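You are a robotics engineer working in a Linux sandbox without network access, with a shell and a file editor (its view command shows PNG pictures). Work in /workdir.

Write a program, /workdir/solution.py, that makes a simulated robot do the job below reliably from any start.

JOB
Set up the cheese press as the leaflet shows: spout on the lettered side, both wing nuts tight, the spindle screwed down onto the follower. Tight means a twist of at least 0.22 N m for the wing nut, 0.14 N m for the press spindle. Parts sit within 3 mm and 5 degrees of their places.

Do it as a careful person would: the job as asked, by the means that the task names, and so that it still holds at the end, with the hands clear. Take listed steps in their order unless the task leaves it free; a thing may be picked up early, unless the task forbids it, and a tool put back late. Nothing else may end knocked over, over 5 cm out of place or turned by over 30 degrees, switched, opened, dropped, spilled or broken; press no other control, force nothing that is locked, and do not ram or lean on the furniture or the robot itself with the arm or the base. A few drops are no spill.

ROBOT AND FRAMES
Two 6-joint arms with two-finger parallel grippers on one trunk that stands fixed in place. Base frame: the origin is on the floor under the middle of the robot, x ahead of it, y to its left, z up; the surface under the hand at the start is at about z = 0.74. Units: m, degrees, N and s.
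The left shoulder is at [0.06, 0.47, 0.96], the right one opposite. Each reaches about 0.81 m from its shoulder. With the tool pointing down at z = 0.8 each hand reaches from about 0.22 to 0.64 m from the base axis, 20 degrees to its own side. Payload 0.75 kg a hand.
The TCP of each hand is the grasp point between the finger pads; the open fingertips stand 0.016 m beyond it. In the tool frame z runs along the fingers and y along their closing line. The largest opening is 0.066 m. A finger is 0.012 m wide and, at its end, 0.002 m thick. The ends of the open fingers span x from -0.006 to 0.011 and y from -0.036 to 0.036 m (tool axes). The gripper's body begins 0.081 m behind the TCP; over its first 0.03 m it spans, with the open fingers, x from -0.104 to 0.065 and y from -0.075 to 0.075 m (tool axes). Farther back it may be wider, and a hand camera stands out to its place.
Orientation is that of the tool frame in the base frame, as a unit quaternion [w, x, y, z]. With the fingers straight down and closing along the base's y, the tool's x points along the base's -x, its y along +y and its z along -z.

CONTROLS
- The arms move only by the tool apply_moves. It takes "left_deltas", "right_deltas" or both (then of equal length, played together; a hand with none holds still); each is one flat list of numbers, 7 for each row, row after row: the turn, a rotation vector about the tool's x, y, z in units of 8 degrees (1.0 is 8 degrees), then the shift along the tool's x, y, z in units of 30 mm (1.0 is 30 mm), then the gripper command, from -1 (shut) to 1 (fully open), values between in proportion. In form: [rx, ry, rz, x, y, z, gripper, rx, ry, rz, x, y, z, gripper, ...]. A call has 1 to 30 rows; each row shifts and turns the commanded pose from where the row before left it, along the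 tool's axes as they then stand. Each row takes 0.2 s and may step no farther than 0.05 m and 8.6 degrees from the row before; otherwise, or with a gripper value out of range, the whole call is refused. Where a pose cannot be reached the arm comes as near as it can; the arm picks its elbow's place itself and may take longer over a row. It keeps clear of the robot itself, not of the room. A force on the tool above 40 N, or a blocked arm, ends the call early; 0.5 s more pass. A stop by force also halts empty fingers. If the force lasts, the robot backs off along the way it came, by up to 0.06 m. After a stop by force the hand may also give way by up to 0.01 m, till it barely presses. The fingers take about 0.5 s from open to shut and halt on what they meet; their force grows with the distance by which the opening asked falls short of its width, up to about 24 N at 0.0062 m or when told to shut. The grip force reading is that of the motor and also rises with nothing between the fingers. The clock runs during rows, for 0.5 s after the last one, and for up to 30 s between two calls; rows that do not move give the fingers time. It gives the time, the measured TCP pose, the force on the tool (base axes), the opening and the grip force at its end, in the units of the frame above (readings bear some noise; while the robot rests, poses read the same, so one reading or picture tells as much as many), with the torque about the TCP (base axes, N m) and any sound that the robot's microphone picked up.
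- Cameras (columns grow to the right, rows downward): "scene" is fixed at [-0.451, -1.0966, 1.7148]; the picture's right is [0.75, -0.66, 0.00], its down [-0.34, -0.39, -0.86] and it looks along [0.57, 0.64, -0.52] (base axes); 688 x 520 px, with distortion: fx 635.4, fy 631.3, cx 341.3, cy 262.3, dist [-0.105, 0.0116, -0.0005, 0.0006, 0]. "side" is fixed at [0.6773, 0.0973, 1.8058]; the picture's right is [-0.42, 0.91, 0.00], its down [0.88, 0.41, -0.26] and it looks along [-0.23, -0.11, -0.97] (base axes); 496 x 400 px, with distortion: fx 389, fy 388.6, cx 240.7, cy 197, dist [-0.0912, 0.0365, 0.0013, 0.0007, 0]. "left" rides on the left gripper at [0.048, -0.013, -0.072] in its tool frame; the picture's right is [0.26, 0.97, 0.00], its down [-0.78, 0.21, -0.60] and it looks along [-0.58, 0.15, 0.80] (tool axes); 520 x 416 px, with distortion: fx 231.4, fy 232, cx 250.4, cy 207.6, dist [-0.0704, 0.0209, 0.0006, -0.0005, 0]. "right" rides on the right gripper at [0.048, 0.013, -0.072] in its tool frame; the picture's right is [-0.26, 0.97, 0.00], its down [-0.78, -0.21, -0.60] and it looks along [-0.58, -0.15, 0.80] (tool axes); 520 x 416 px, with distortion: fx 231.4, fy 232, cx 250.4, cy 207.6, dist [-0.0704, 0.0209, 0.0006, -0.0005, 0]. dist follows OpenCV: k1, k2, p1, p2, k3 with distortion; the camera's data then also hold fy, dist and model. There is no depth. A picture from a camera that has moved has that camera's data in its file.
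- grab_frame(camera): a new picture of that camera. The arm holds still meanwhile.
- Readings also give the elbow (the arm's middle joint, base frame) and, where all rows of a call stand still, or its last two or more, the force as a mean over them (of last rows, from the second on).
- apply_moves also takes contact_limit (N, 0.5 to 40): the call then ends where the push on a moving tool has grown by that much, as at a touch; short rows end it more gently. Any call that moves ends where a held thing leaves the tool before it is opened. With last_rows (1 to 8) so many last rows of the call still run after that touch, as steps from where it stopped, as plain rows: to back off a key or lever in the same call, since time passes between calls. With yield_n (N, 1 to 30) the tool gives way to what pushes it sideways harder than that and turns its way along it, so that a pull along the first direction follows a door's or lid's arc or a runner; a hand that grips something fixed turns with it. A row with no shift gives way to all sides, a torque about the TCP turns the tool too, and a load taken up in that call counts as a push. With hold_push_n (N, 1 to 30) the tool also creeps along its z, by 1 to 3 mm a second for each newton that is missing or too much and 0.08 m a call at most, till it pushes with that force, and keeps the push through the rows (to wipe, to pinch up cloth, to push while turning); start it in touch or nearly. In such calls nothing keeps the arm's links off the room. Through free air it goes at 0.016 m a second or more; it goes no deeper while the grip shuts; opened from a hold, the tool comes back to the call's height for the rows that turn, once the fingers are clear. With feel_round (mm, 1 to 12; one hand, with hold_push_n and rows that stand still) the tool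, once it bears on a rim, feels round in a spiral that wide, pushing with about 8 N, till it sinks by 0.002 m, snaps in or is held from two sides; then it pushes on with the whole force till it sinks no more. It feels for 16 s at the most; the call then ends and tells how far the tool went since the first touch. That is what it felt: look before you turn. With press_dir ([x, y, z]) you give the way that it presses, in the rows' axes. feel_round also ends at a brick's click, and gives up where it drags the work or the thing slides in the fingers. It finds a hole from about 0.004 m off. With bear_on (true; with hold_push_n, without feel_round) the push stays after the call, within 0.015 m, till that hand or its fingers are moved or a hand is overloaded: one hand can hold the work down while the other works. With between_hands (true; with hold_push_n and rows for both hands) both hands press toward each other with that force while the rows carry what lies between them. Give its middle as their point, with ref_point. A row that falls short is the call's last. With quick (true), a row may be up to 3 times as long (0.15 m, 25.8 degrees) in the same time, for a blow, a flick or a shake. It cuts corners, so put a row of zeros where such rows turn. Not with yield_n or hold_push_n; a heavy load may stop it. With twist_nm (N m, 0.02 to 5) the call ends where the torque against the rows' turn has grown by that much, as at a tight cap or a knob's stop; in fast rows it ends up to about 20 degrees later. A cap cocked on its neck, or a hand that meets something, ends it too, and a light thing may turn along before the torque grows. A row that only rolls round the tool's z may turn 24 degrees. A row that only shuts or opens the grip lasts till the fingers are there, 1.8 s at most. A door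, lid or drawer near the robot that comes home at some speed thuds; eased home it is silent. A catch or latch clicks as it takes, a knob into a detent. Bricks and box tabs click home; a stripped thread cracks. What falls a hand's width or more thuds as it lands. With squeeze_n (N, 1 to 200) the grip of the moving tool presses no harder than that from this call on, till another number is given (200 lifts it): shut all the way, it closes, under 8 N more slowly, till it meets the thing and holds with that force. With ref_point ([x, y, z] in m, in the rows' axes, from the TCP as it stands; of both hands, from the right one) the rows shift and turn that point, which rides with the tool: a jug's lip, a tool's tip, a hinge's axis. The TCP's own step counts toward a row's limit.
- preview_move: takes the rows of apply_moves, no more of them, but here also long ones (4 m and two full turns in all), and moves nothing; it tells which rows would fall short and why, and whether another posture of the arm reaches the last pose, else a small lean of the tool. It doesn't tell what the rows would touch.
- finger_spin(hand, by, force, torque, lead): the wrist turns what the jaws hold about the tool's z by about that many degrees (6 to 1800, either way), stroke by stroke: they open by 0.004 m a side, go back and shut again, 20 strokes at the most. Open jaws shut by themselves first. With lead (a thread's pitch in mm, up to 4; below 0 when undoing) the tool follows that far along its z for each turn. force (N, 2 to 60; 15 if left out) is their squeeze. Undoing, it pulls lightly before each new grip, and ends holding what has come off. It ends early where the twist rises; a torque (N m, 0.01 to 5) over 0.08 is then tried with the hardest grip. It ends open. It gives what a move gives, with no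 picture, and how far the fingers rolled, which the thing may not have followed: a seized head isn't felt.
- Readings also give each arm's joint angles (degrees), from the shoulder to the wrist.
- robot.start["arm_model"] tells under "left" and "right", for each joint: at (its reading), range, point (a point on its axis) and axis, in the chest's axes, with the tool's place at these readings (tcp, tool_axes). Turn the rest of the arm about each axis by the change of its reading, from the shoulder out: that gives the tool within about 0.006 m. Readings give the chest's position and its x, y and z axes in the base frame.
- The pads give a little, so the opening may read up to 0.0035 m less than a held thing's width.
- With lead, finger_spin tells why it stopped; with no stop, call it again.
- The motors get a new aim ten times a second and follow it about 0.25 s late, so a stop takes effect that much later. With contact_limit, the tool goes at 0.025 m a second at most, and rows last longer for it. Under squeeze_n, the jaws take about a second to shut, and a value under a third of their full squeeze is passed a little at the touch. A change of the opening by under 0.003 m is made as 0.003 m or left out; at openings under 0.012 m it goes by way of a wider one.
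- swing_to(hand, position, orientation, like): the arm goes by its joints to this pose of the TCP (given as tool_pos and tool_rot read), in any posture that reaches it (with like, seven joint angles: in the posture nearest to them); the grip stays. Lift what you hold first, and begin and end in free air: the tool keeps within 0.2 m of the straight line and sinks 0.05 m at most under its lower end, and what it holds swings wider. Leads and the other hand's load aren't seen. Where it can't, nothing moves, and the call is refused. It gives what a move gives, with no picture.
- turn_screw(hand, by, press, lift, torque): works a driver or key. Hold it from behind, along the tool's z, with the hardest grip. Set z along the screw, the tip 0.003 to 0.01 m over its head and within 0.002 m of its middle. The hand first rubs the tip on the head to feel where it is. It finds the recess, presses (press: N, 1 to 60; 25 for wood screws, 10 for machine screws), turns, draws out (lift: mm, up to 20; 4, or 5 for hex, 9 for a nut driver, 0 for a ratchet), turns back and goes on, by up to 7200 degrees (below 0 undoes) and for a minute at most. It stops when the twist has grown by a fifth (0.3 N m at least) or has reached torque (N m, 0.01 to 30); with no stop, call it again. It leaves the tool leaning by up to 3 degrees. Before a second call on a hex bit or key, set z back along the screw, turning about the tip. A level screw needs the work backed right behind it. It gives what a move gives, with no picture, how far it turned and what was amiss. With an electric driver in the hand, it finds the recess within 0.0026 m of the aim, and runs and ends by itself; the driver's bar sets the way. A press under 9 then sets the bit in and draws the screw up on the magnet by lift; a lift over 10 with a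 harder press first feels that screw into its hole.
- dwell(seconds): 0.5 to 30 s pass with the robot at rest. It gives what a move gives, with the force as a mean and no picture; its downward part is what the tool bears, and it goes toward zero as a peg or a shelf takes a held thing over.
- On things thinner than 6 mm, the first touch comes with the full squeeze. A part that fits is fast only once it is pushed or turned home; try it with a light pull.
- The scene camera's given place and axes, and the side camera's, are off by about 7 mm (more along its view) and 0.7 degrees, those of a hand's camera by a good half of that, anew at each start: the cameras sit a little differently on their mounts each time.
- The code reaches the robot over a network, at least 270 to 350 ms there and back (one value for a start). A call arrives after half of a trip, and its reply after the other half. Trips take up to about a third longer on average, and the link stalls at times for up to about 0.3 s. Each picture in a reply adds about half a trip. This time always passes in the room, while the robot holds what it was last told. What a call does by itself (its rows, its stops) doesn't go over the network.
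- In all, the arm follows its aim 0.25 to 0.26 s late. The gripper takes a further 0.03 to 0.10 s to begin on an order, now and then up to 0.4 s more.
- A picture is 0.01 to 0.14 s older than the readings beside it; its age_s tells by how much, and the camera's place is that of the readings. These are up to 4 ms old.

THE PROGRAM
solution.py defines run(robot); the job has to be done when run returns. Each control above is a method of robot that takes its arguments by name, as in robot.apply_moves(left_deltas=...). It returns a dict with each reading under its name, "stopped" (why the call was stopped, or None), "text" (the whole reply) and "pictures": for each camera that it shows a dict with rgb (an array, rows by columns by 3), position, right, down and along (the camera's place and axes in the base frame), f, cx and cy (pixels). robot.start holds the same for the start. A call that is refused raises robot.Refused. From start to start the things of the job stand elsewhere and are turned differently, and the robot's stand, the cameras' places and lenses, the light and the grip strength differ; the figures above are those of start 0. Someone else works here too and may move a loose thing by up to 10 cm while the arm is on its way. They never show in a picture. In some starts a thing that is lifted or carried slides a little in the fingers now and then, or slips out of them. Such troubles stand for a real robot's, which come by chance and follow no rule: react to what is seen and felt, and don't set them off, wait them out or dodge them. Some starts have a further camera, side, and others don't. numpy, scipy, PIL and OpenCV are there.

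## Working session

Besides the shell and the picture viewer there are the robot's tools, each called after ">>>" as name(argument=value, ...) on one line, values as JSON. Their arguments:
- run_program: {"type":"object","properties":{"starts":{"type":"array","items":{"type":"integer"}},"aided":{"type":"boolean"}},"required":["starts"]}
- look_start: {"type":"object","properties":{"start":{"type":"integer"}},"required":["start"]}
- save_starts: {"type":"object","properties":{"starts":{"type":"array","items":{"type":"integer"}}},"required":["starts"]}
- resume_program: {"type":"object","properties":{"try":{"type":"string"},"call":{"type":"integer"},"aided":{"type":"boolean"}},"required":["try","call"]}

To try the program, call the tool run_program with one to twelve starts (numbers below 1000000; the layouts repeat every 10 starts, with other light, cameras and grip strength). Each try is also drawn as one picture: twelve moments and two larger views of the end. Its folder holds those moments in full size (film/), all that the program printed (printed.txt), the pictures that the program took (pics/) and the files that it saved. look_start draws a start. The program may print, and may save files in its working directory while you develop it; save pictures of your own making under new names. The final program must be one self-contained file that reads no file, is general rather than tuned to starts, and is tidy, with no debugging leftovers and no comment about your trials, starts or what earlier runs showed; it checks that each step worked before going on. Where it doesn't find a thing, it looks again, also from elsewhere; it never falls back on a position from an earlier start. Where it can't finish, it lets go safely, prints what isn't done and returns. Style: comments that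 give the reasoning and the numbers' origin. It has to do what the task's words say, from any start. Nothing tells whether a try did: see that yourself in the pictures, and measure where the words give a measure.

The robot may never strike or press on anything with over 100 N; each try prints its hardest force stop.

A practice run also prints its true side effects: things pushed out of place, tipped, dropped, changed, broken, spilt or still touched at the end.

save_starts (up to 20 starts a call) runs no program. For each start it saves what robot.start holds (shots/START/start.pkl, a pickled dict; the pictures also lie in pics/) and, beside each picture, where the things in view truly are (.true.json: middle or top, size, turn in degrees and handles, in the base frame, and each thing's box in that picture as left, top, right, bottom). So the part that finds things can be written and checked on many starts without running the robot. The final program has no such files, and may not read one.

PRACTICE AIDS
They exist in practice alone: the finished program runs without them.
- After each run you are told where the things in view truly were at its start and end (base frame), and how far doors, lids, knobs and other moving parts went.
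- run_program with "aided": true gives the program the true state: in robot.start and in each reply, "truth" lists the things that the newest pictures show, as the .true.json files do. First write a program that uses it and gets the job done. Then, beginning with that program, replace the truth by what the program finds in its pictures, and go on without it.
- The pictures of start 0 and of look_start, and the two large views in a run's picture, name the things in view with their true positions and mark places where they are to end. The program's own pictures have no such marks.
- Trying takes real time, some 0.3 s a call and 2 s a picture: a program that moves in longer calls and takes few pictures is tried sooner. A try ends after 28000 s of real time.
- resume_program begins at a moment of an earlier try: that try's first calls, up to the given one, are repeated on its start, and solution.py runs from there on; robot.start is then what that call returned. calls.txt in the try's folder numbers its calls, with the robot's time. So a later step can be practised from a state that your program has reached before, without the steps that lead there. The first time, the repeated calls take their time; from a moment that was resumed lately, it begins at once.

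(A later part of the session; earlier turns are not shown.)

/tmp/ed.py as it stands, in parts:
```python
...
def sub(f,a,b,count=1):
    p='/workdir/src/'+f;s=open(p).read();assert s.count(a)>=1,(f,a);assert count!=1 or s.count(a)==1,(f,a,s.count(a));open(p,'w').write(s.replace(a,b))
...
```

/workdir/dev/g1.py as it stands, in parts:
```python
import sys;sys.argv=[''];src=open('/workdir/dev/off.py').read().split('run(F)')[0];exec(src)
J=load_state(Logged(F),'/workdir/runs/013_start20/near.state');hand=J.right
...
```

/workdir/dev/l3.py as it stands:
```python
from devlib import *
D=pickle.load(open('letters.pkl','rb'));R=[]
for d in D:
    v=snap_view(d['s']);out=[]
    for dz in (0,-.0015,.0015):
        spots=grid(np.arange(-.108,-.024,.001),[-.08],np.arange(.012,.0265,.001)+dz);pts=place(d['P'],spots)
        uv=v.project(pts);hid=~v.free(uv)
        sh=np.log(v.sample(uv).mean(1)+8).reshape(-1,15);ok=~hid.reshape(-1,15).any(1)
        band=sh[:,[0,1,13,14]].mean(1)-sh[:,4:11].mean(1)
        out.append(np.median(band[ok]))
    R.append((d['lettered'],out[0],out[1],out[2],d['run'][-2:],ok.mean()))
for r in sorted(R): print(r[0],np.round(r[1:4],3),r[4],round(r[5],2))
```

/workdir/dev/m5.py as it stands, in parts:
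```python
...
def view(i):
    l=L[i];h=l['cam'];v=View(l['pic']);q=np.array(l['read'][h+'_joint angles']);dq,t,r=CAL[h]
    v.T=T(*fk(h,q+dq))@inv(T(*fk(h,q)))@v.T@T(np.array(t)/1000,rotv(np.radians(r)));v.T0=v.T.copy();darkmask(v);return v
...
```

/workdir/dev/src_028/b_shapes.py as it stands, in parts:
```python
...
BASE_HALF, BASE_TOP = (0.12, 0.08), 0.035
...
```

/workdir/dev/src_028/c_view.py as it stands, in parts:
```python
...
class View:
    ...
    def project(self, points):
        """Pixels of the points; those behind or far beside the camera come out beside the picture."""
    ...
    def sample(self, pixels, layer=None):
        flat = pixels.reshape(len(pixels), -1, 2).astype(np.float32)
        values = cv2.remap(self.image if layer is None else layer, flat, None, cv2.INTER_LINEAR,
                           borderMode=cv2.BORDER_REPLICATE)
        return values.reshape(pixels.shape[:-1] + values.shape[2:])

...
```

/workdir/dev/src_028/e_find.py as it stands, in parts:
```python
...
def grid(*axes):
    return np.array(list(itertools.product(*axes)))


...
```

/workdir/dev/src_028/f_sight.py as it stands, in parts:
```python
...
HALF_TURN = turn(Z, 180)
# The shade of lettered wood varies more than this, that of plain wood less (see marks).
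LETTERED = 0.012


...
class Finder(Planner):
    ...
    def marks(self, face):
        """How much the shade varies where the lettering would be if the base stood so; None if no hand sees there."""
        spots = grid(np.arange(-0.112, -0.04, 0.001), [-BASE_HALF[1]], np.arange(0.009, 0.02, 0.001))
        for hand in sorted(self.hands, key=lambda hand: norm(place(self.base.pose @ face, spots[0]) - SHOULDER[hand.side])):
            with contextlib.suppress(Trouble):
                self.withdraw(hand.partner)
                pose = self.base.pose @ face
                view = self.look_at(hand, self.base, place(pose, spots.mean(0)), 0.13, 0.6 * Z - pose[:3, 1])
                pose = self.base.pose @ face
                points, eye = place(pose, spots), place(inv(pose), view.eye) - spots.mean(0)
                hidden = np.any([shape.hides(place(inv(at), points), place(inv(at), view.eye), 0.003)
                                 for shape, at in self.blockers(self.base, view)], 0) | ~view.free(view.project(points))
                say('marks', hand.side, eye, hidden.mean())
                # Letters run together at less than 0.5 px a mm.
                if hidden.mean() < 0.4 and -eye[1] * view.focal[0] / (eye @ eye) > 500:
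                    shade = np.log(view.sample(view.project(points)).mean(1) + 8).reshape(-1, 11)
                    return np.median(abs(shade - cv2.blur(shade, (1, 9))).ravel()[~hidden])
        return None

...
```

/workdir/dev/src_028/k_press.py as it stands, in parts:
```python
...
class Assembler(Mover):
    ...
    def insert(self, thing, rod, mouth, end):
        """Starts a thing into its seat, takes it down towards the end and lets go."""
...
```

```bash
cd /workdir; cat src/j_job.py src/k_press.py
```

```text
# ------------------------------------------------------- moving things on the table

# The part of the table that the base is to be brought to.
WORKPLACE = grid(np.arange(0.2, 0.49, 0.02), np.arange(-0.33, 0.2, 0.02))

# The tilts at which a fallen thing may be let go, the best first. From these it drops onto its foot; from the last
# one, a crossbar that lay upside down drops onto its side.
RIGHTING = {'tube': (0,), 'mold': (0, 30), 'follower': (0, 30, 55), 'tray': (30, 60), 'crossbar': (30, 45, 115)}
# The hand that sets each part in its place is the right one, but for these.
LEFT_PARTS = 'tray', 'mold', 'follower'


class Mover(Worker):
    """Gets things to where the arms can work with them."""

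    def free_spots(self, hands, thing, poses):
        """The thing, turned as in these poses, at the places on the table near one hand or both that have most room."""
        others = [other for other in self.things if other is not thing]
        near = cKDTree(np.vstack([ground_points(others), *[WORKPLACE] * (len(hands) == 1)]))
        places = grid(np.arange(0.26, 0.55, 0.02), np.arange(-0.64, 0.53, 0.02))
        for hand in hands:
            reach = norm(places - SHOULDER[hand.side][:2], axis=1)
            places = places[(reach > 0.32) & (reach < (0.48 if len(hands) == 1 else 0.57))]
        spots = []
        for pose in poses:
            skin = place(pose, thing.shape.skin)
            pose = shift(*-place(pose, thing.shape.middle)[:2], TABLE - skin[:, 2].min()) @ pose
            outlines = places[:, None] + place(pose, thing.shape.skin[::len(skin) // 30])[:, :2]
            rooms = np.min([near.query(outlines)[0], outlines[..., 0] - PLATFORM_EDGE, 0.7 - abs(outlines[..., 1])], (0, 2))
            rooms = np.minimum(rooms, 0.1) - 0.03 * norm(places - thing.pose[:2, 3], axis=1)
            spots += [(rooms[k], shift(*places[k], 0) @ pose) for k in np.argsort(-rooms)[:9:4]]
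        most = max(room for room, _ in spots)
        return [pose for room, pose in spots if room > max(most - 0.025, 0.004)]

    def put_down(self, hand, target):
        """Lowers the held thing till it or a fingertip meets the table, and lets go."""
        thing = hand.held
        self.travel(hand, raised(target, HOVER) @ inv(thing.local))
        self.look(hand, thing)
        tool = target @ inv(thing.local)
        lowest = place(tool, fingers_shape(round(hand.grasp.opening, 3)).skin)[:, 2].min()
        hand.move(raised(tool, max(0, TABLE - lowest) - 0.002), 0.005, touching=True)
        say('down', err(target, thing.pose), hand.force, true(self, thing))
        self.release(hand)
        self.find(hand, thing)
        say('found', round(angle_between(thing.pose[:3, 2], Z)), thing.pose[:3, 3], true(self, thing))

    def hand_for(self, thing):
        return self.left if (thing.name in LEFT_PARTS) != thing.swapped else self.right

    def better_places(self, hands, thing):
        """Yields lists of places for the thing: upright if it lies, and else with its foot pointing away from the arm."""
        for tilt in RIGHTING.get(thing.name, ()) * bool(lies(thing)):
            spots = self.free_spots(hands, thing, [yaw @ turn(X, sign * tilt) for sign in SIGNS for yaw in YAWS[::2]])
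            # The steeper the tilt, the more room the lower finger needs.
            yield [raised(spot, 0.0001 * tilt) for spot in spots]
        # A nut is laid on its side with level wings, however it lay.
        rests = [turn(X, 90), turn(X, -90)] if thing.name == 'nut' and lies(thing) else [thing.pose]
        spots, shoulder = self.free_spots(hands, thing, [yaw @ rest for rest in rests for yaw in YAWS]), SHOULDER[hands[-1].side]
        # What lies far off can only be taken with a lean, so it may have to be fetched first and turned afterwards.
        for limit in (50, 110, 180) if lies(thing) else (180,):
            yield [spot for spot in spots if abs(wrapped(heading(-spot[:3, 2]) - heading(spot[:3, 3] - shoulder))) <= limit]

    def carry(self, hands, thing):
        """The first of the hands moves the thing to a better place for all of them. False if no grasp serves."""
        for spots in self.better_places(hands, thing):
            if choice := self.choose(hands[0], thing, spots):
                self.take(hands[0], thing, choice[0])
                self.put_down(hands[0], choice[1])
                return True
        return False

    def rearrange(self, thing):
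        """Lays a thing down beside the arm that will need it; if need be, the other one passes it over.

        Where that cannot be done either, the other arm has to take over."""
        hand = self.hand_for(thing)
        if not (self.carry([hand], thing) or self.carry([hand.partner, hand], thing) and self.carry([hand], thing)):
            thing.swapped = not thing.swapped
            raise Trouble(f'no grasp for the {thing.name}')

    def rods(self):
        return place(self.base.pose, np.outer(SIGNS, ROD_X * X))[:, :2]

    def base_at(self, rods):
        return shift(*rods.mean(0), self.base.local[2, 3]) @ turn(Z, heading(rods[1] - rods[0]))

    def pull(self, index, way, ignore=()):
        """The hand and its poses for pulling that rod along the way, or None.

        The rod creeps out of the pads as it turns between them, unless the pull is along their closing line."""
        base, start = self.base, self.base.local
        poses = [start] + [self.base_at(rods) for rods in way]
        hitch = np.array([SIGNS[index] * ROD_X, 0, 0.095])
        course = heading(way[-1, index] - way[0, index])
        turned = wrapped(heading(poses[-1][:2, 0]) - heading(start[:2, 0]))

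        def crowding(hand, tools):
            room = np.inf
            for k in (0, 10, 5):
                base.local, angles = poses[k], hand.aim(tools[k])
                others = self.obstacles(hand, ignore, other_hand=False)
                room = min(room, 0 if angles is None else self.room_at(hand, angles, others, 0.05))
                if room < 0.003:
                    break
            base.local = start
            return 2 * np.exp(-room / 0.01) if room > 0.003 else np.inf

        options = []
        for hand, azimuth, lean, swing in itertools.product(self.hands, AZIMUTHS, (35, 45, 55), range(-60, 61, 20)):
            azimuths = azimuth + np.linspace(0, swing, len(poses))
            if max(strain(hand.side, shift(place(poses[k], hitch)) @ pointing(azimuths[k], lean)) for k in (0, -1)) < np.inf:
                tools = [shift(place(pose, hitch)) @ pointing(a, lean) @ shift(0, 0, 0.004) for pose, a in zip(poses, azimuths)]
                creep = np.mean(np.cos(np.radians(azimuths - course)) ** 2) + abs(swing - turned) / 120
                options.append((max(strain(hand.side, tool) for tool in tools[::2]) + 0.6 * creep,
                                functools.partial(crowding, hand, tools), (hand, tools)))
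        return cheapest(options)

    def drag(self, index, way):
        """Pulls the base by one rod, and follows it in the pictures till it is there or the rod is about to be lost."""
        base, (hand, tools) = self.base, self.pull(index, way)
        self.withdraw(hand.partner)
        grasp = Grasp(inv(base.pose) @ tools[0], 2 * ROD_RADIUS, 0.05, 0)
        self.reach(hand, base, grasp)
        hand.grip(0)
        stride = int(np.clip(0.04 / norm(twist_between(*tools[:2])[:3]), 1, 5))
        for tool in tools[stride:-1:stride] + tools[-1:] * 2:
            before = hand.pose
            stopped = hand.move(tool, touching=True)
            step = (hand.pose - before)[None, :2, 3]
            base.local = self.base_at(list(dragged(self.rods()[None], np.array([index]), [step / 5] * 5))[-1][0])
            self.belief.fade(base, 1, spread([80, 80, 0], [0, 0, 60]) * (norm(step) + 0.01) * (3 if stopped else 1))
            guess = base.pose
            self.look(hand, base)
            creep = norm(self.rods()[index] - (hand.pose @ shift(0, 0, -0.004))[:2, 3])
            say('drag', err(tool, hand.pose), 'corr', err(guess, base.pose), 'creep', round(creep * 1000, 1), hand.gap, hand.force)
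            if stopped or not 0.003 < hand.gap < 0.011 or creep > 0.008:
                break
        hand.relax()
        hand.grip(FULL_GAP)
        self.belief.fade(base, 1, spread([2, 2, 0], [0, 0, 1]))
        hand.move(raised(hand.pose, HOVER) @ shift(0, 0, -0.03))
        self.look(hand, base)

    def plan(self, too_far, kinds):
        """Pulls for the base as if these kinds of things were gone: a cost, the pulls, and what has to go first.

        Putting a thing aside has to gain 7 mm."""
        loose = [thing for thing in self.things if not thing.parent and thing is not self.base]
        gone = [thing for thing in loose if thing.name in kinds]
        laden = any(thing.parent is self.base for thing in self.things)
        pulls = plan_drags(self.rods(), ground_points([thing for thing in loose if thing not in gone]), too_far, laden,
                           functools.partial(self.pull, ignore=gone))
        swept = np.vstack([self.rods()[None], *[way for _, way in pulls]])
        in_the_way = [thing for thing in gone if pulls and base_room(swept, ground_points([thing]), False).min() < 0.02]
        if pulls and not self.pull(*pulls[0], ignore=in_the_way):
            in_the_way = gone
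        say('plan', kinds, too_far(swept[-1:]), [(int(k), way[-1].mean(0).round(3)) for k, way in pulls], [t.name for t in in_the_way])
        return too_far(swept[-1:])[0] + 0.007 * sum(thing.name in LEFT_PARTS for thing in in_the_way), pulls, in_the_way

    def bring_near(self, too_far):
        """Drags the base to where the arms reach it, planning anew after each pull."""
        crossbar = self.named('crossbar')[0]
        if norm((crossbar.pose[:3, 3] - SHOULDER['right'])[:2]) > 0.5:
            self.rearrange(crossbar)
        for _ in range(16):
            _, pulls, in_the_way = min((self.plan(too_far, kinds) for kinds in (['crossbar'], ['crossbar', *LEFT_PARTS])),
                                       key=lambda plan: plan[0])
            if not pulls:
                return
            if in_the_way:
                self.rearrange(in_the_way[0])
            else:
                self.drag(*pulls[0])


# ---------------------------------------------------------------- assembling

# The parts that stand loosely in the base's middle: the turns that they may have, the heights over the table at which
# they sit and at which they meet what centres them, and the part below. The follower lies on the curd.
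Layer = namedtuple('Layer', 'yaws height mouth below')
STACK = {'tray': Layer(YAWS[:1], BASE_TOP, 0.048, None), 'mold': Layer(YAWS, 0.0385, 0.0555, 'tray'),
         'follower': Layer(YAWS, 0.097, 0.1235, 'mold')}
TUBE_TOP = BASE_TOP + TUBE_LENGTH
BAR_TOP = TUBE_TOP + BAR_HEIGHT
WASHER_TOP = BAR_TOP + WASHER_HEIGHT
# A hole finds its rod from 1.3 mm off. Where a part looks centred and does not go on, these aims are tried next.
STRAIGHT = np.zeros(6)
SEARCH = [STRAIGHT] + [np.r_[place(turn(Z, angle), radius * X), 0, 0, 0]
                       for radius, step in ((0.0013, 72), (0.0024, 45)) for angle in range(0, 360, step)]
FINGERTIPS = shift(PAD_X, 0, TIP)
# How far from its middle a part has something that has to be turned rightly: the bar's holes, the tray's spout.
SPANS = {'crossbar': ROD_X, 'tray': 0.03}
# The N with which a part is started into its seat, and with which it is taken down. A tube is a push fit of up to
# 21 N from its very end; the small parts would shift in the fingers if they were pushed hard against a rod's tip.
PUSHES = {'follower': (3, 5), 'tube': (32, 32), 'crossbar': (8, 8), 'washer': (3, 8), 'nut': (3, 4), 'spindle': (3, 4)}
# The heights at which a threaded part enters, is let go and is seated; its grips; and the torque to be read, which
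# is the task's and 0.13 N m or more for the wrist's friction and doubt.
Screw = namedtuple('Screw', 'mouth end seat turns torque')
NUT = Screw(ROD_TOP, 0.195, WASHER_TOP, NUT_TURNS, 0.36)
SPINDLE = Screw(BAR_TOP, 0.155, STACK['follower'].height + 0.045, SPINDLE_TURNS, 0.27)
# A stroke is half a turn and the 45 degrees by which the fingers lead the wings, or five flats of the knob. It ends
# at a wrist roll that leaves 55 degrees for tightening.
STROKE, STROKE_END = 225, 105
# How far over their grip the fingers clear a part that is not yet screwed down.
SCREW_HOVER = 0.034


class Landing:
    """Brings a held thing down over its seat again and again, and learns by how much the arm has to aim off."""

    def __init__(self, job, hand, seat, mouth, depth, distance=0.15):
        """The seat is a function that gives the pose at a height. The hand will go so deep below the mouth, and the
        other camera watches from that distance."""
        self.job, self.hand, self.thing, self.seat = job, hand, hand.held, seat
        self.span, self.allowance, self.gain = SPANS.get(self.thing.name, 0), np.zeros(6), 1
        job.travel(hand, self.tool(mouth + 0.022))
        job.look(hand, self.thing)
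        job.watch(hand, seat(mouth)[:3, 3], distance, [self.tool(mouth + h) for h in np.linspace(0.04, -depth, 4)])
        job.look(hand.partner, self.thing)
        hand.move(self.tool(mouth + 0.012))
        job.observe(hand, self.thing)
        self.ways = hand.ways()

    def tool(self, height, twist=STRAIGHT):
        return nudged(self.seat(height), twist) @ inv(self.thing.local)

    def centre(self, height, within, aim=STRAIGHT, press=0.0, tries=8):
        """Dabs down to that height, pressing so much deeper, till the thing is so near the aim.

        The motors' readings tell how the arm misses; the pictures then correct where seat and thing are."""
        def miss():
            return twist_between(nudged(self.seat(height), aim), self.thing.pose) * [1, 1, not press, 0, 0, self.span > 0]

        for _ in range(tries):
            self.hand.dab(self.tool(height - press, aim + self.allowance), self.ways, 0.008 + press)
            self.allowance, self.gain = self.allowance - self.gain * miss(), 0.5
            self.job.observe(self.hand, self.thing)
            say('peck', err(self.seat(height), self.thing.pose))
            if norm(miss()[:2]) + self.span * abs(miss()[5]) < within and miss()[2] > -0.0015:
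                break

    def enter(self, mouth):
        """Centres the thing just over the mouth and starts it in. The crossbar is in when its higher hole is."""
        for aim in SEARCH:
            self.centre(mouth + 0.002, 0.0009, aim)
            self.hand.press(self.tool(mouth - 0.009, aim), PUSHES[self.thing.name][0])
            self.job.observe(self.hand, self.thing)
            say('pressed', err(self.seat(mouth), self.thing.pose))
            if self.job.height(self.thing) + self.span * abs(self.thing.pose[2, 0]) < mouth - 0.005:
                return
            self.hand.relax()
        raise Trouble(f'the {self.thing.name} does not go into its place')


class Assembler(Mover):
    """Puts the parts on the base."""

    def seat(self, rod, height):
        """The pose at this height over the table on one rod (0 or 1), or midway between both (None).

        It goes by the rods' tips, which the pictures show together with the part."""
        tips = np.array([tip.pose[:3, 3] for tip in self.tips])
        pose = self.base.pose @ turn(Z, heading((tips[1] - tips[0]) @ self.base.pose[:3, :3]))
        pose[:3, 3] = tips.mean(0) if rod is None else tips[rod]
        return pose @ shift(0, 0, height - ROD_TOP)

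    def height(self, thing):
        return (inv(self.seat(None, 0)) @ thing.pose)[2, 3]

    def observe(self, hand, thing):
        self.look(hand, thing)
        self.look(hand.partner, thing)
        say('  at', thing.name, round(1000 * self.height(thing), 1), hand.force, hand.gap, true(self, thing))

    def fetch(self, thing, seat, yaws, rise):
        """Picks the thing up so that it can be lowered by so much to the seat; returns by which yaw it is to be turned."""
        hand = self.hand_for(thing)
        for left in reversed(range(4)):
            if choice := self.choose(hand, thing, [seat @ yaw for yaw in yaws], rise, direct=True):
                self.take(hand, thing, choice[0])
                return inv(seat) @ choice[1]
            if left:
                self.rearrange(thing)
        raise Trouble(f'no grasp takes the {thing.name} to its place')

    def misfit(self, thing):
        """How far a part of the stack is off its place, as a share of what the task allows."""
        local, layer = inv(self.base.pose) @ thing.pose, STACK[thing.name]
        miss = twist_between(shift(0, 0, layer.height), local)
        askew = max(angle_between(local[:3, 2], Z), abs(np.degrees(miss[5])) * (len(layer.yaws) == 1))
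        say('seated', thing.name, err(shift(0, 0, layer.height), local), true(self, thing))
        # Little of the follower shows in the mold, but once it is in there, the wall holds it within 1.3 mm.
        return max(norm(miss[:2]) / 0.003, miss[2] / 0.004, askew / 5) / (3 if thing.name == 'follower' else 1)

    def lower(self, thing, below):
        """Takes a part of the stack and lowers it onto what is below."""
        hand, (yaws, height, mouth, _) = self.hand_for(thing), STACK[thing.name]
        yaw = self.fetch(thing, self.base.pose @ shift(0, 0, height), yaws, mouth - height + 0.025)
        if thing.name == 'follower':
            # It goes where the mold is, and straight down: dabbing in there would push the mold aside.
            landing = Landing(self, hand, lambda level: self.base.pose @ shift(*below[0].local[:2, 3], level) @ yaw, mouth, 0.03, 0.2)
            landing.enter(mouth)
            hand.press(landing.tool(height), PUSHES[thing.name][1], 0.002)
        else:
            landing = Landing(self, hand, lambda level: self.base.pose @ shift(0, 0, level) @ yaw, mouth, 0.03, 0.2)
            landing.centre(mouth + 0.002, 0.0012, tries=5)
            landing.centre(height, 0.0008, press=0.002, tries=6)
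        self.release(hand, self.base)
        for part in below:
            self.belief.fade(part, 1, spread([1, 1, 0], [0, 0, 1]))
        self.observe(hand, thing)

    def set_in(self, thing):
        """Sets a part of the stack in; if that pushes the one below off its place, both are done again.

        At first they have to be well within what the task allows, which leaves some room for the measurement."""
        below = self.named(STACK[thing.name].below)
        for share in (0.7, 0.85, 1):
            if any(self.misfit(part) > share for part in below):
                if thing.parent:
                    self.rearrange(thing)
                self.set_in(*below)
            self.lower(thing, below)
            if max(map(self.misfit, [thing, *below])) < share:
                return
        raise Trouble(f'the {thing.name} does not come to sit in its place')

    def insert(self, thing, rod, mouth, end):
        """Starts a thing into its seat, takes it down towards the end and lets go."""
        hand = self.hand_for(thing)
        yaw = self.fetch(thing, self.seat(rod, end), YAWS[::12 if thing.name == 'crossbar' else 1], mouth - end + 0.026)
        landing = Landing(self, hand, lambda level: self.seat(rod, level) @ yaw, mouth, mouth - end)
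        landing.enter(mouth)
        # From here on the thing cannot fall off, whatever happens to the grip.
        with contextlib.suppress(Trouble):
            hand.work_down(landing.tool(end), PUSHES[thing.name][1])
            self.observe(hand, thing)
        self.release(hand, self.base, mouth - self.height(thing) + 0.026)

    def push_home(self, thing, rod, height, top):
        """Pushes with the fingertips on the thing's top, beside its hole, till it sits at that height."""
        hand, start = self.right, self.height(thing)

        def tool(way, level):
            return raised(way, level + top) @ inv(FINGERTIPS)

        way = min([self.seat(rod, 0) @ pointing(azimuth, lean) for azimuth in AZIMUTHS for lean in (0, 5, 10, 15)],
                  key=lambda way: angle_between(way[:3, 2], -Z) / 15 + norm(twist_between(way, hand.pose)[3:])
                  + sum(strain(hand.side, tool(way, level)) for level in (start + 0.012, height)))
        if thing.swapped:
            self.withdraw(self.left)
        self.travel(hand, tool(way, start + 0.012))
        hand.grip(0.014 if thing.name == 'tube' else 0.017)
        self.look(hand, thing)
        hand.settle(tool(way, start + 0.006), 0.0015)
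        hand.dab(tool(way, start), hand.ways(), 0.006)
        left = hand.work_down(tool(way, height), 32, 0.005)
        hand.relax()
        self.attach(thing, self.base, spread([1, 1, 2], 1), raised(thing.pose, height + max(left, 0) - start))
        hand.lift(max(0.02, ROD_TOP + 0.01 - top - self.height(thing)))
        hand.grip(FULL_GAP)
        self.observe(hand, thing)

    def slip_on(self, thing, rod, height, top):
        """Puts a tube, the crossbar or a washer on its rod or rods, where it is to sit at that height.

        The palm has to stop short of the rod's tip, and what fits loosely may still jam; the fingertips do the rest."""
        if thing.parent is not self.base or self.height(thing) + SPANS.get(thing.name, 0) * abs(thing.pose[2, 0]) > ROD_TOP - 0.003:
            self.insert(thing, rod, ROD_TOP, ROD_TOP + 0.015 - top if thing.name == 'tube' else height + 0.002)
            self.belief.fade(thing, 1, spread([0, 0, 4], 0))
            self.observe(self.hand_for(thing), thing)
        if self.height(thing) > height + 0.0012:
            self.push_home(thing, rod, height, top)
        miss = twist_between(self.seat(rod, height), thing.pose)
        say('seated', thing.name, err(self.seat(rod, height), thing.pose), true(self, thing))
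        if norm(miss[:2]) > 0.004 or miss[2] > 0.0025:
            raise Trouble(f'the {thing.name} sits {1000 * norm(miss[:3]):.1f} mm off')

    def locate(self, thing, rod, screw):
        """Sees from above how high a nut or the spindle sits on its axis and how it is turned. False if it is not there."""
        view = self.look(self.right, self.base)

        def quality(pose):
            self.attach(thing, self.base, spread([0.4, 0.4, 2.5], [1, 1, 8]), pose)
            return view.fit(thing.shape, pose, self.belief.relative(thing, view.camera)[1], self.blockers(thing, view)).quality

        poses = [self.seat(rod, height) @ yaw for height in np.arange(screw.seat, screw.end + 0.004, 0.005)
                 for yaw in YAWS[:len(YAWS) // len(screw.turns)]]
        quality(max(poses, key=quality))
        self.measure(view, thing)
        say('located', view.fits.get(thing), err(self.seat(rod, screw.seat), thing.pose), true(self, thing))
        return view.fits.get(thing, 0) > thing.shape.trust

    def straddle(self, thing, rod, screw):
        """Brings the open fingers down round a nut or the spindle, with the wrist in the middle of a stroke."""
        hand = self.right

        def tool(height):
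            seat = self.seat(rod, screw.seat + height)
            tools = [seat @ turn(Z, heading((inv(seat) @ thing.pose)[:3, 0])) @ each.local for each in screw.turns]
            return min(tools, key=lambda tool: 360 if hand.aim(tool) is None else abs(hand.aim(tool)[5] + 20))

        self.withdraw(self.left)
        for _ in range(3):
            self.travel(hand, tool(SCREW_HOVER))
            if self.locate(thing, rod, screw):
                hand.move(tool(SCREW_HOVER))
                hand.move(tool(0.012))
                self.look(hand)
                hand.settle(tool(0), 0.001)
                return
            self.find(hand, self.base)
        thing.lost = True
        self.attach(thing, None, NUDGED, raised(thing.pose, TABLE - thing.pose[2, 3]))
        raise Trouble(f'the {thing.name} is not on its thread')

    def recentre(self, thing, rod, screw):
        """Between strokes, sees where the thread's axis is and brings the open fingers back onto it."""
        hand, grip = self.right, screw.turns[0].local
        yaw = turn(Z, heading((inv(self.seat(rod, 0)) @ hand.pose @ inv(grip))[:3, 0]))
        self.attach(thing, self.base, spread([0.4, 0.4, 1.5], [1, 1, 8]), self.seat(rod, self.height(thing)) @ yaw)
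        view = self.look(hand, self.base)
        say('recentre', view.fits.get(thing), round(1000 * self.height(thing), 1), err(self.seat(rod, screw.seat) @ yaw @ grip, hand.pose), true(self, thing))
        hand.settle(self.seat(rod, screw.seat) @ yaw @ grip, 0.0013, tries=3)

    def tighten(self, torque):
        """Rolls on in steps of up to 0.1 N m till the wrist holds that torque.

        False if its range ends first, or if the hand is pushed off the axis: the base would be dragged round."""
        hand, start = self.right, self.right.pose
        while hand.torque < torque and hand.command[5] < JOINT_HIGH[5] - 8 and norm((hand.pose - start)[:3, 3]) < 0.004:
            hand.roll(hand.command[5] + 2.5, 2.5)
            say('step', hand.angles[5].round(1), hand.force, round(hand.torque, 2), hand.gap, err(start, hand.pose)[:18])
        return hand.torque >= torque

    def screw_down(self, thing, rod, screw):
        """Turns stroke by stroke till the twist rises, and then tightens.

        A stop comes 0.25 s late, so the way forward is slow. The pads are long enough to stay at one height."""
        hand, grasp = self.right, screw.turns[0]
        for _ in range(25):
            hand.grip(grasp.width)
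            if hand.gap > grasp.width + 0.006:
                raise Trouble(f'the fingers closed to only {hand.gap * 1000:.1f} mm on the {thing.name}')
            stopped = hand.roll(STROKE_END, 6, twist_nm=0.1)
            say('stroke', hand.angles[5].round(1), hand.force, round(hand.torque, 2), hand.gap, err(thing.pose, hand.pose)[:18])
            tight = (stopped or hand.torque > 0.12) and self.tighten(screw.torque)
            hand.grip(grasp.opening)
            if tight:
                return
            # Both parts are the same after half a turn, so a stroke that ended early is taken up from there.
            hand.roll(wrapped(hand.command[5] - STROKE + 60, 180) - 60, 24)
            self.recentre(thing, rod, screw)
        raise Trouble(f'the {thing.name} turns without getting tight')

    def screw_on(self, thing, rod, screw):
        """Turns a nut or the spindle upright, lets it down onto its thread and screws it tight."""
        hand = self.right
        if thing.parent is not self.base:
            self.withdraw(self.hand_for(thing).partner)
            self.find(self.hand_for(thing), thing)
            self.insert(thing, rod, screw.mouth, screw.end)
        self.straddle(thing, rod, screw)
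        self.screw_down(thing, rod, screw)
        hand.lift(SCREW_HOVER)
        hand.grip(FULL_GAP)
        self.locate(thing, rod, screw)
        self.watch(hand, thing.pose[:3, 3], 0.15, [hand.pose])
        self.belief.fade(thing, 1, spread([0, 0, 2], 0))
        self.observe(hand, thing)
        if self.height(thing) > screw.seat + 0.005:
            raise Trouble(f'the {thing.name} is stuck {1000 * (self.height(thing) - screw.seat):.0f} mm too high')
```

```bash
cd /workdir/dev; cat > /tmp/p.py <<'E'
import sys;sys.path.insert(0,'/workdir/dev')
from ed import *
sub('f_sight',"""# The shade of lettered wood varies more than this, that of plain wood less (see marks).
LETTERED = 0.012
""","""# The letters make their line 9 to 13 % darker than the wood over and under it; shadows make up to 4 % of a plain side.
LETTERED = 0.06
""")
sub('f_sight','''        """How much the shade varies where the lettering would be if the base stood so; None if no hand sees there."""
        spots = grid(np.arange(-0.112, -0.04, 0.001), [-BASE_HALF[1]], np.arange(0.009, 0.02, 0.001))
''','''        """How dark the line is where the lettering would be if the base stood so; None if no hand sees there."""
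        spots = grid(np.arange(-0.108, -0.024, 0.001), [-BASE_HALF[1]], np.linspace(0.011, 0.029, 19))
''')
sub('f_sight','''                    shade = np.log(view.sample(view.project(points)).mean(1) + 8).reshape(-1, 11)
                    return np.median(abs(shade - cv2.blur(shade, (1, 9))).ravel()[~hidden])
''','''                    shade = np.log(view.sample(view.project(points)).mean(1) + 8).reshape(-1, 19)
                    shade = shade[~hidden.reshape(-1, 19).any(1)]
                    # The letters are 7 mm high, and the line may be 2 mm from where it is thought to be.
                    return max(np.median(shade[:, k + np.array([0, 1, 13, 14])].mean(1) - shade[:, k + 4:k + 11].mean(1))
                               for k in range(5))
''')
sub('f_sight','if hidden.mean() < 0.4 and -eye','if hidden.reshape(-1, 19).any(1).mean() < 0.5 and -eye')
E
cat ed.py; python3 /tmp/p.py; sed -i 's/for dz in (0,-.0015,.0015)/for dz in (-.001,0,.001,.002,.003)/; s/R.append((d\[.lettered.\],out\[0\],out\[1\],out\[2\]/R.append((d["lettered"],max(out),out[1],out[2]/' l3.py; python3 l3.py | awk '{print $1,$2}' | tr '\n' ' '; cat rel2.py
```

```text
import re
def sub(f,a,b,count=1):
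    p='/workdir/src/'+f;s=open(p).read();assert s.count(a)>=1,(f,a);assert count!=1 or s.count(a)==1,(f,a,s.count(a));open(p,'w').write(s.replace(a,b))
def between(f,a,b,new):
    p='/workdir/src/'+f;s=open(p).read();assert s.count(a)==1,(f,a);i=s.index(a);j=s.index(b,i+1) if b else len(s);open(p,'w').write(s[:i]+new+s[j:])
False [0.023 False [0.023 False [0.025 False [0.028 False [0.032 False [0.034 False [0.037 False [0.042 False [0.047 True [0.085 True [0.092 True [0.097 True [0.098 True [0.098 True [0.099 True [0.101 True [0.102 True [0.103 True [0.104 True [0.104 True [0.105 True [0.107 True [0.107 True [0.111 True [0.113 True [0.113 True [0.113 True [0.114 True [0.115 True [0.117 True [0.118 True [0.12 True [0.123 True [0.126 True [0.129 True [0.131 # rel2.py RUN: mean true offsets of tray, mold, follower against the base between checkpoints
import pickle,glob,sys,re,numpy as np
for f in sorted(glob.glob(f'/workdir/runs/{sys.argv[1]}*/log.pkl')):
    L=pickle.load(open(f,'rb'));cp=[(m[1],int(m[2])) for m in re.finditer(r'CHECKPOINT (\w+) call (\d+)',open(f.replace('log.pkl','dev.txt'),errors='ignore').read())]+[('end',len(L))]
    rows=[]
    for i,(n,k,r) in enumerate(L):
        T={t['name'].split()[-1]:t for t in r.get('truth') or []}
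        if 'base' not in T or n!='grab_frame': continue
        b=T['base'];a=np.radians(b['yaw']);R=np.array([[np.cos(a),np.sin(a)],[-np.sin(a),np.cos(a)]])
        rows.append((i,{nm:R@(np.array(T[nm]['centre'][:2])-b['centre'][:2])*1000 for nm in ('tray','mold','follower') if nm in T},(T['tray']['yaw']-b['yaw']+180)%360-180 if 'tray' in T else np.nan,np.r_[np.array(b['centre'][:2])*1000,b['yaw']]))
    print(f.split('/')[-2]);seen=False
    for name,c in cp:
        seen|=name=='filled'
        if not seen: continue
        w=[r for r in rows if r[0]<c][-3:]
        o=lambda nm:np.mean([r[1][nm] for r in w if nm in r[1]] or [[np.nan]*2],0).round(1)
        print(f'  {name:8s}',o('tray')+[0,21.3],round(w[-1][2]),o('mold'),o('follower'),'base',w[-1][3].round(0))Traceback (most recent call last):
  File "/tmp/p.py", line 3, in <module>
    sub('f_sight',"""# The shade of lettered wood varies more than this, that of plain wood less (see marks).
    ~~~^^^^^^^^^^^^^^^^^^^^^^^^^^^^^^^^^^^^^^^^^^^^^^^^^^^^^^^^^^^^^^^^^^^^^^^^^^^^^^^^^^^^^^^^^^^^^^^^^^^^^^
    LETTERED = 0.012
    ^^^^^^^^^^^^^^^^
    ""","""# The letters make their line 9 to 13 % darker than the wood over and under it; shadows make up to 4 % of a plain side.
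    ^^^^^^^^^^^^^^^^^^^^^^^^^^^^^^^^^^^^^^^^^^^^^^^^^^^^^^^^^^^^^^^^^^^^^^^^^^^^^^^^^^^^^^^^^^^^^^^^^^^^^^^^^^^^^^^^^^^^^^^^^^^^^^
    LETTERED = 0.06
    ^^^^^^^^^^^^^^^
    """)
    ^^^^
  File "/workdir/dev/ed.py", line 3, in sub
    p='/workdir/src/'+f;s=open(p).read();assert s.count(a)>=1,(f,a);assert count!=1 or s.count(a)==1,(f,a,s.count(a));open(p,'w').write(s.replace(a,b))
                          ~~~~^^^
FileNotFoundError: [Errno 2] No such file or directory: '/workdir/src/f_sight'
```

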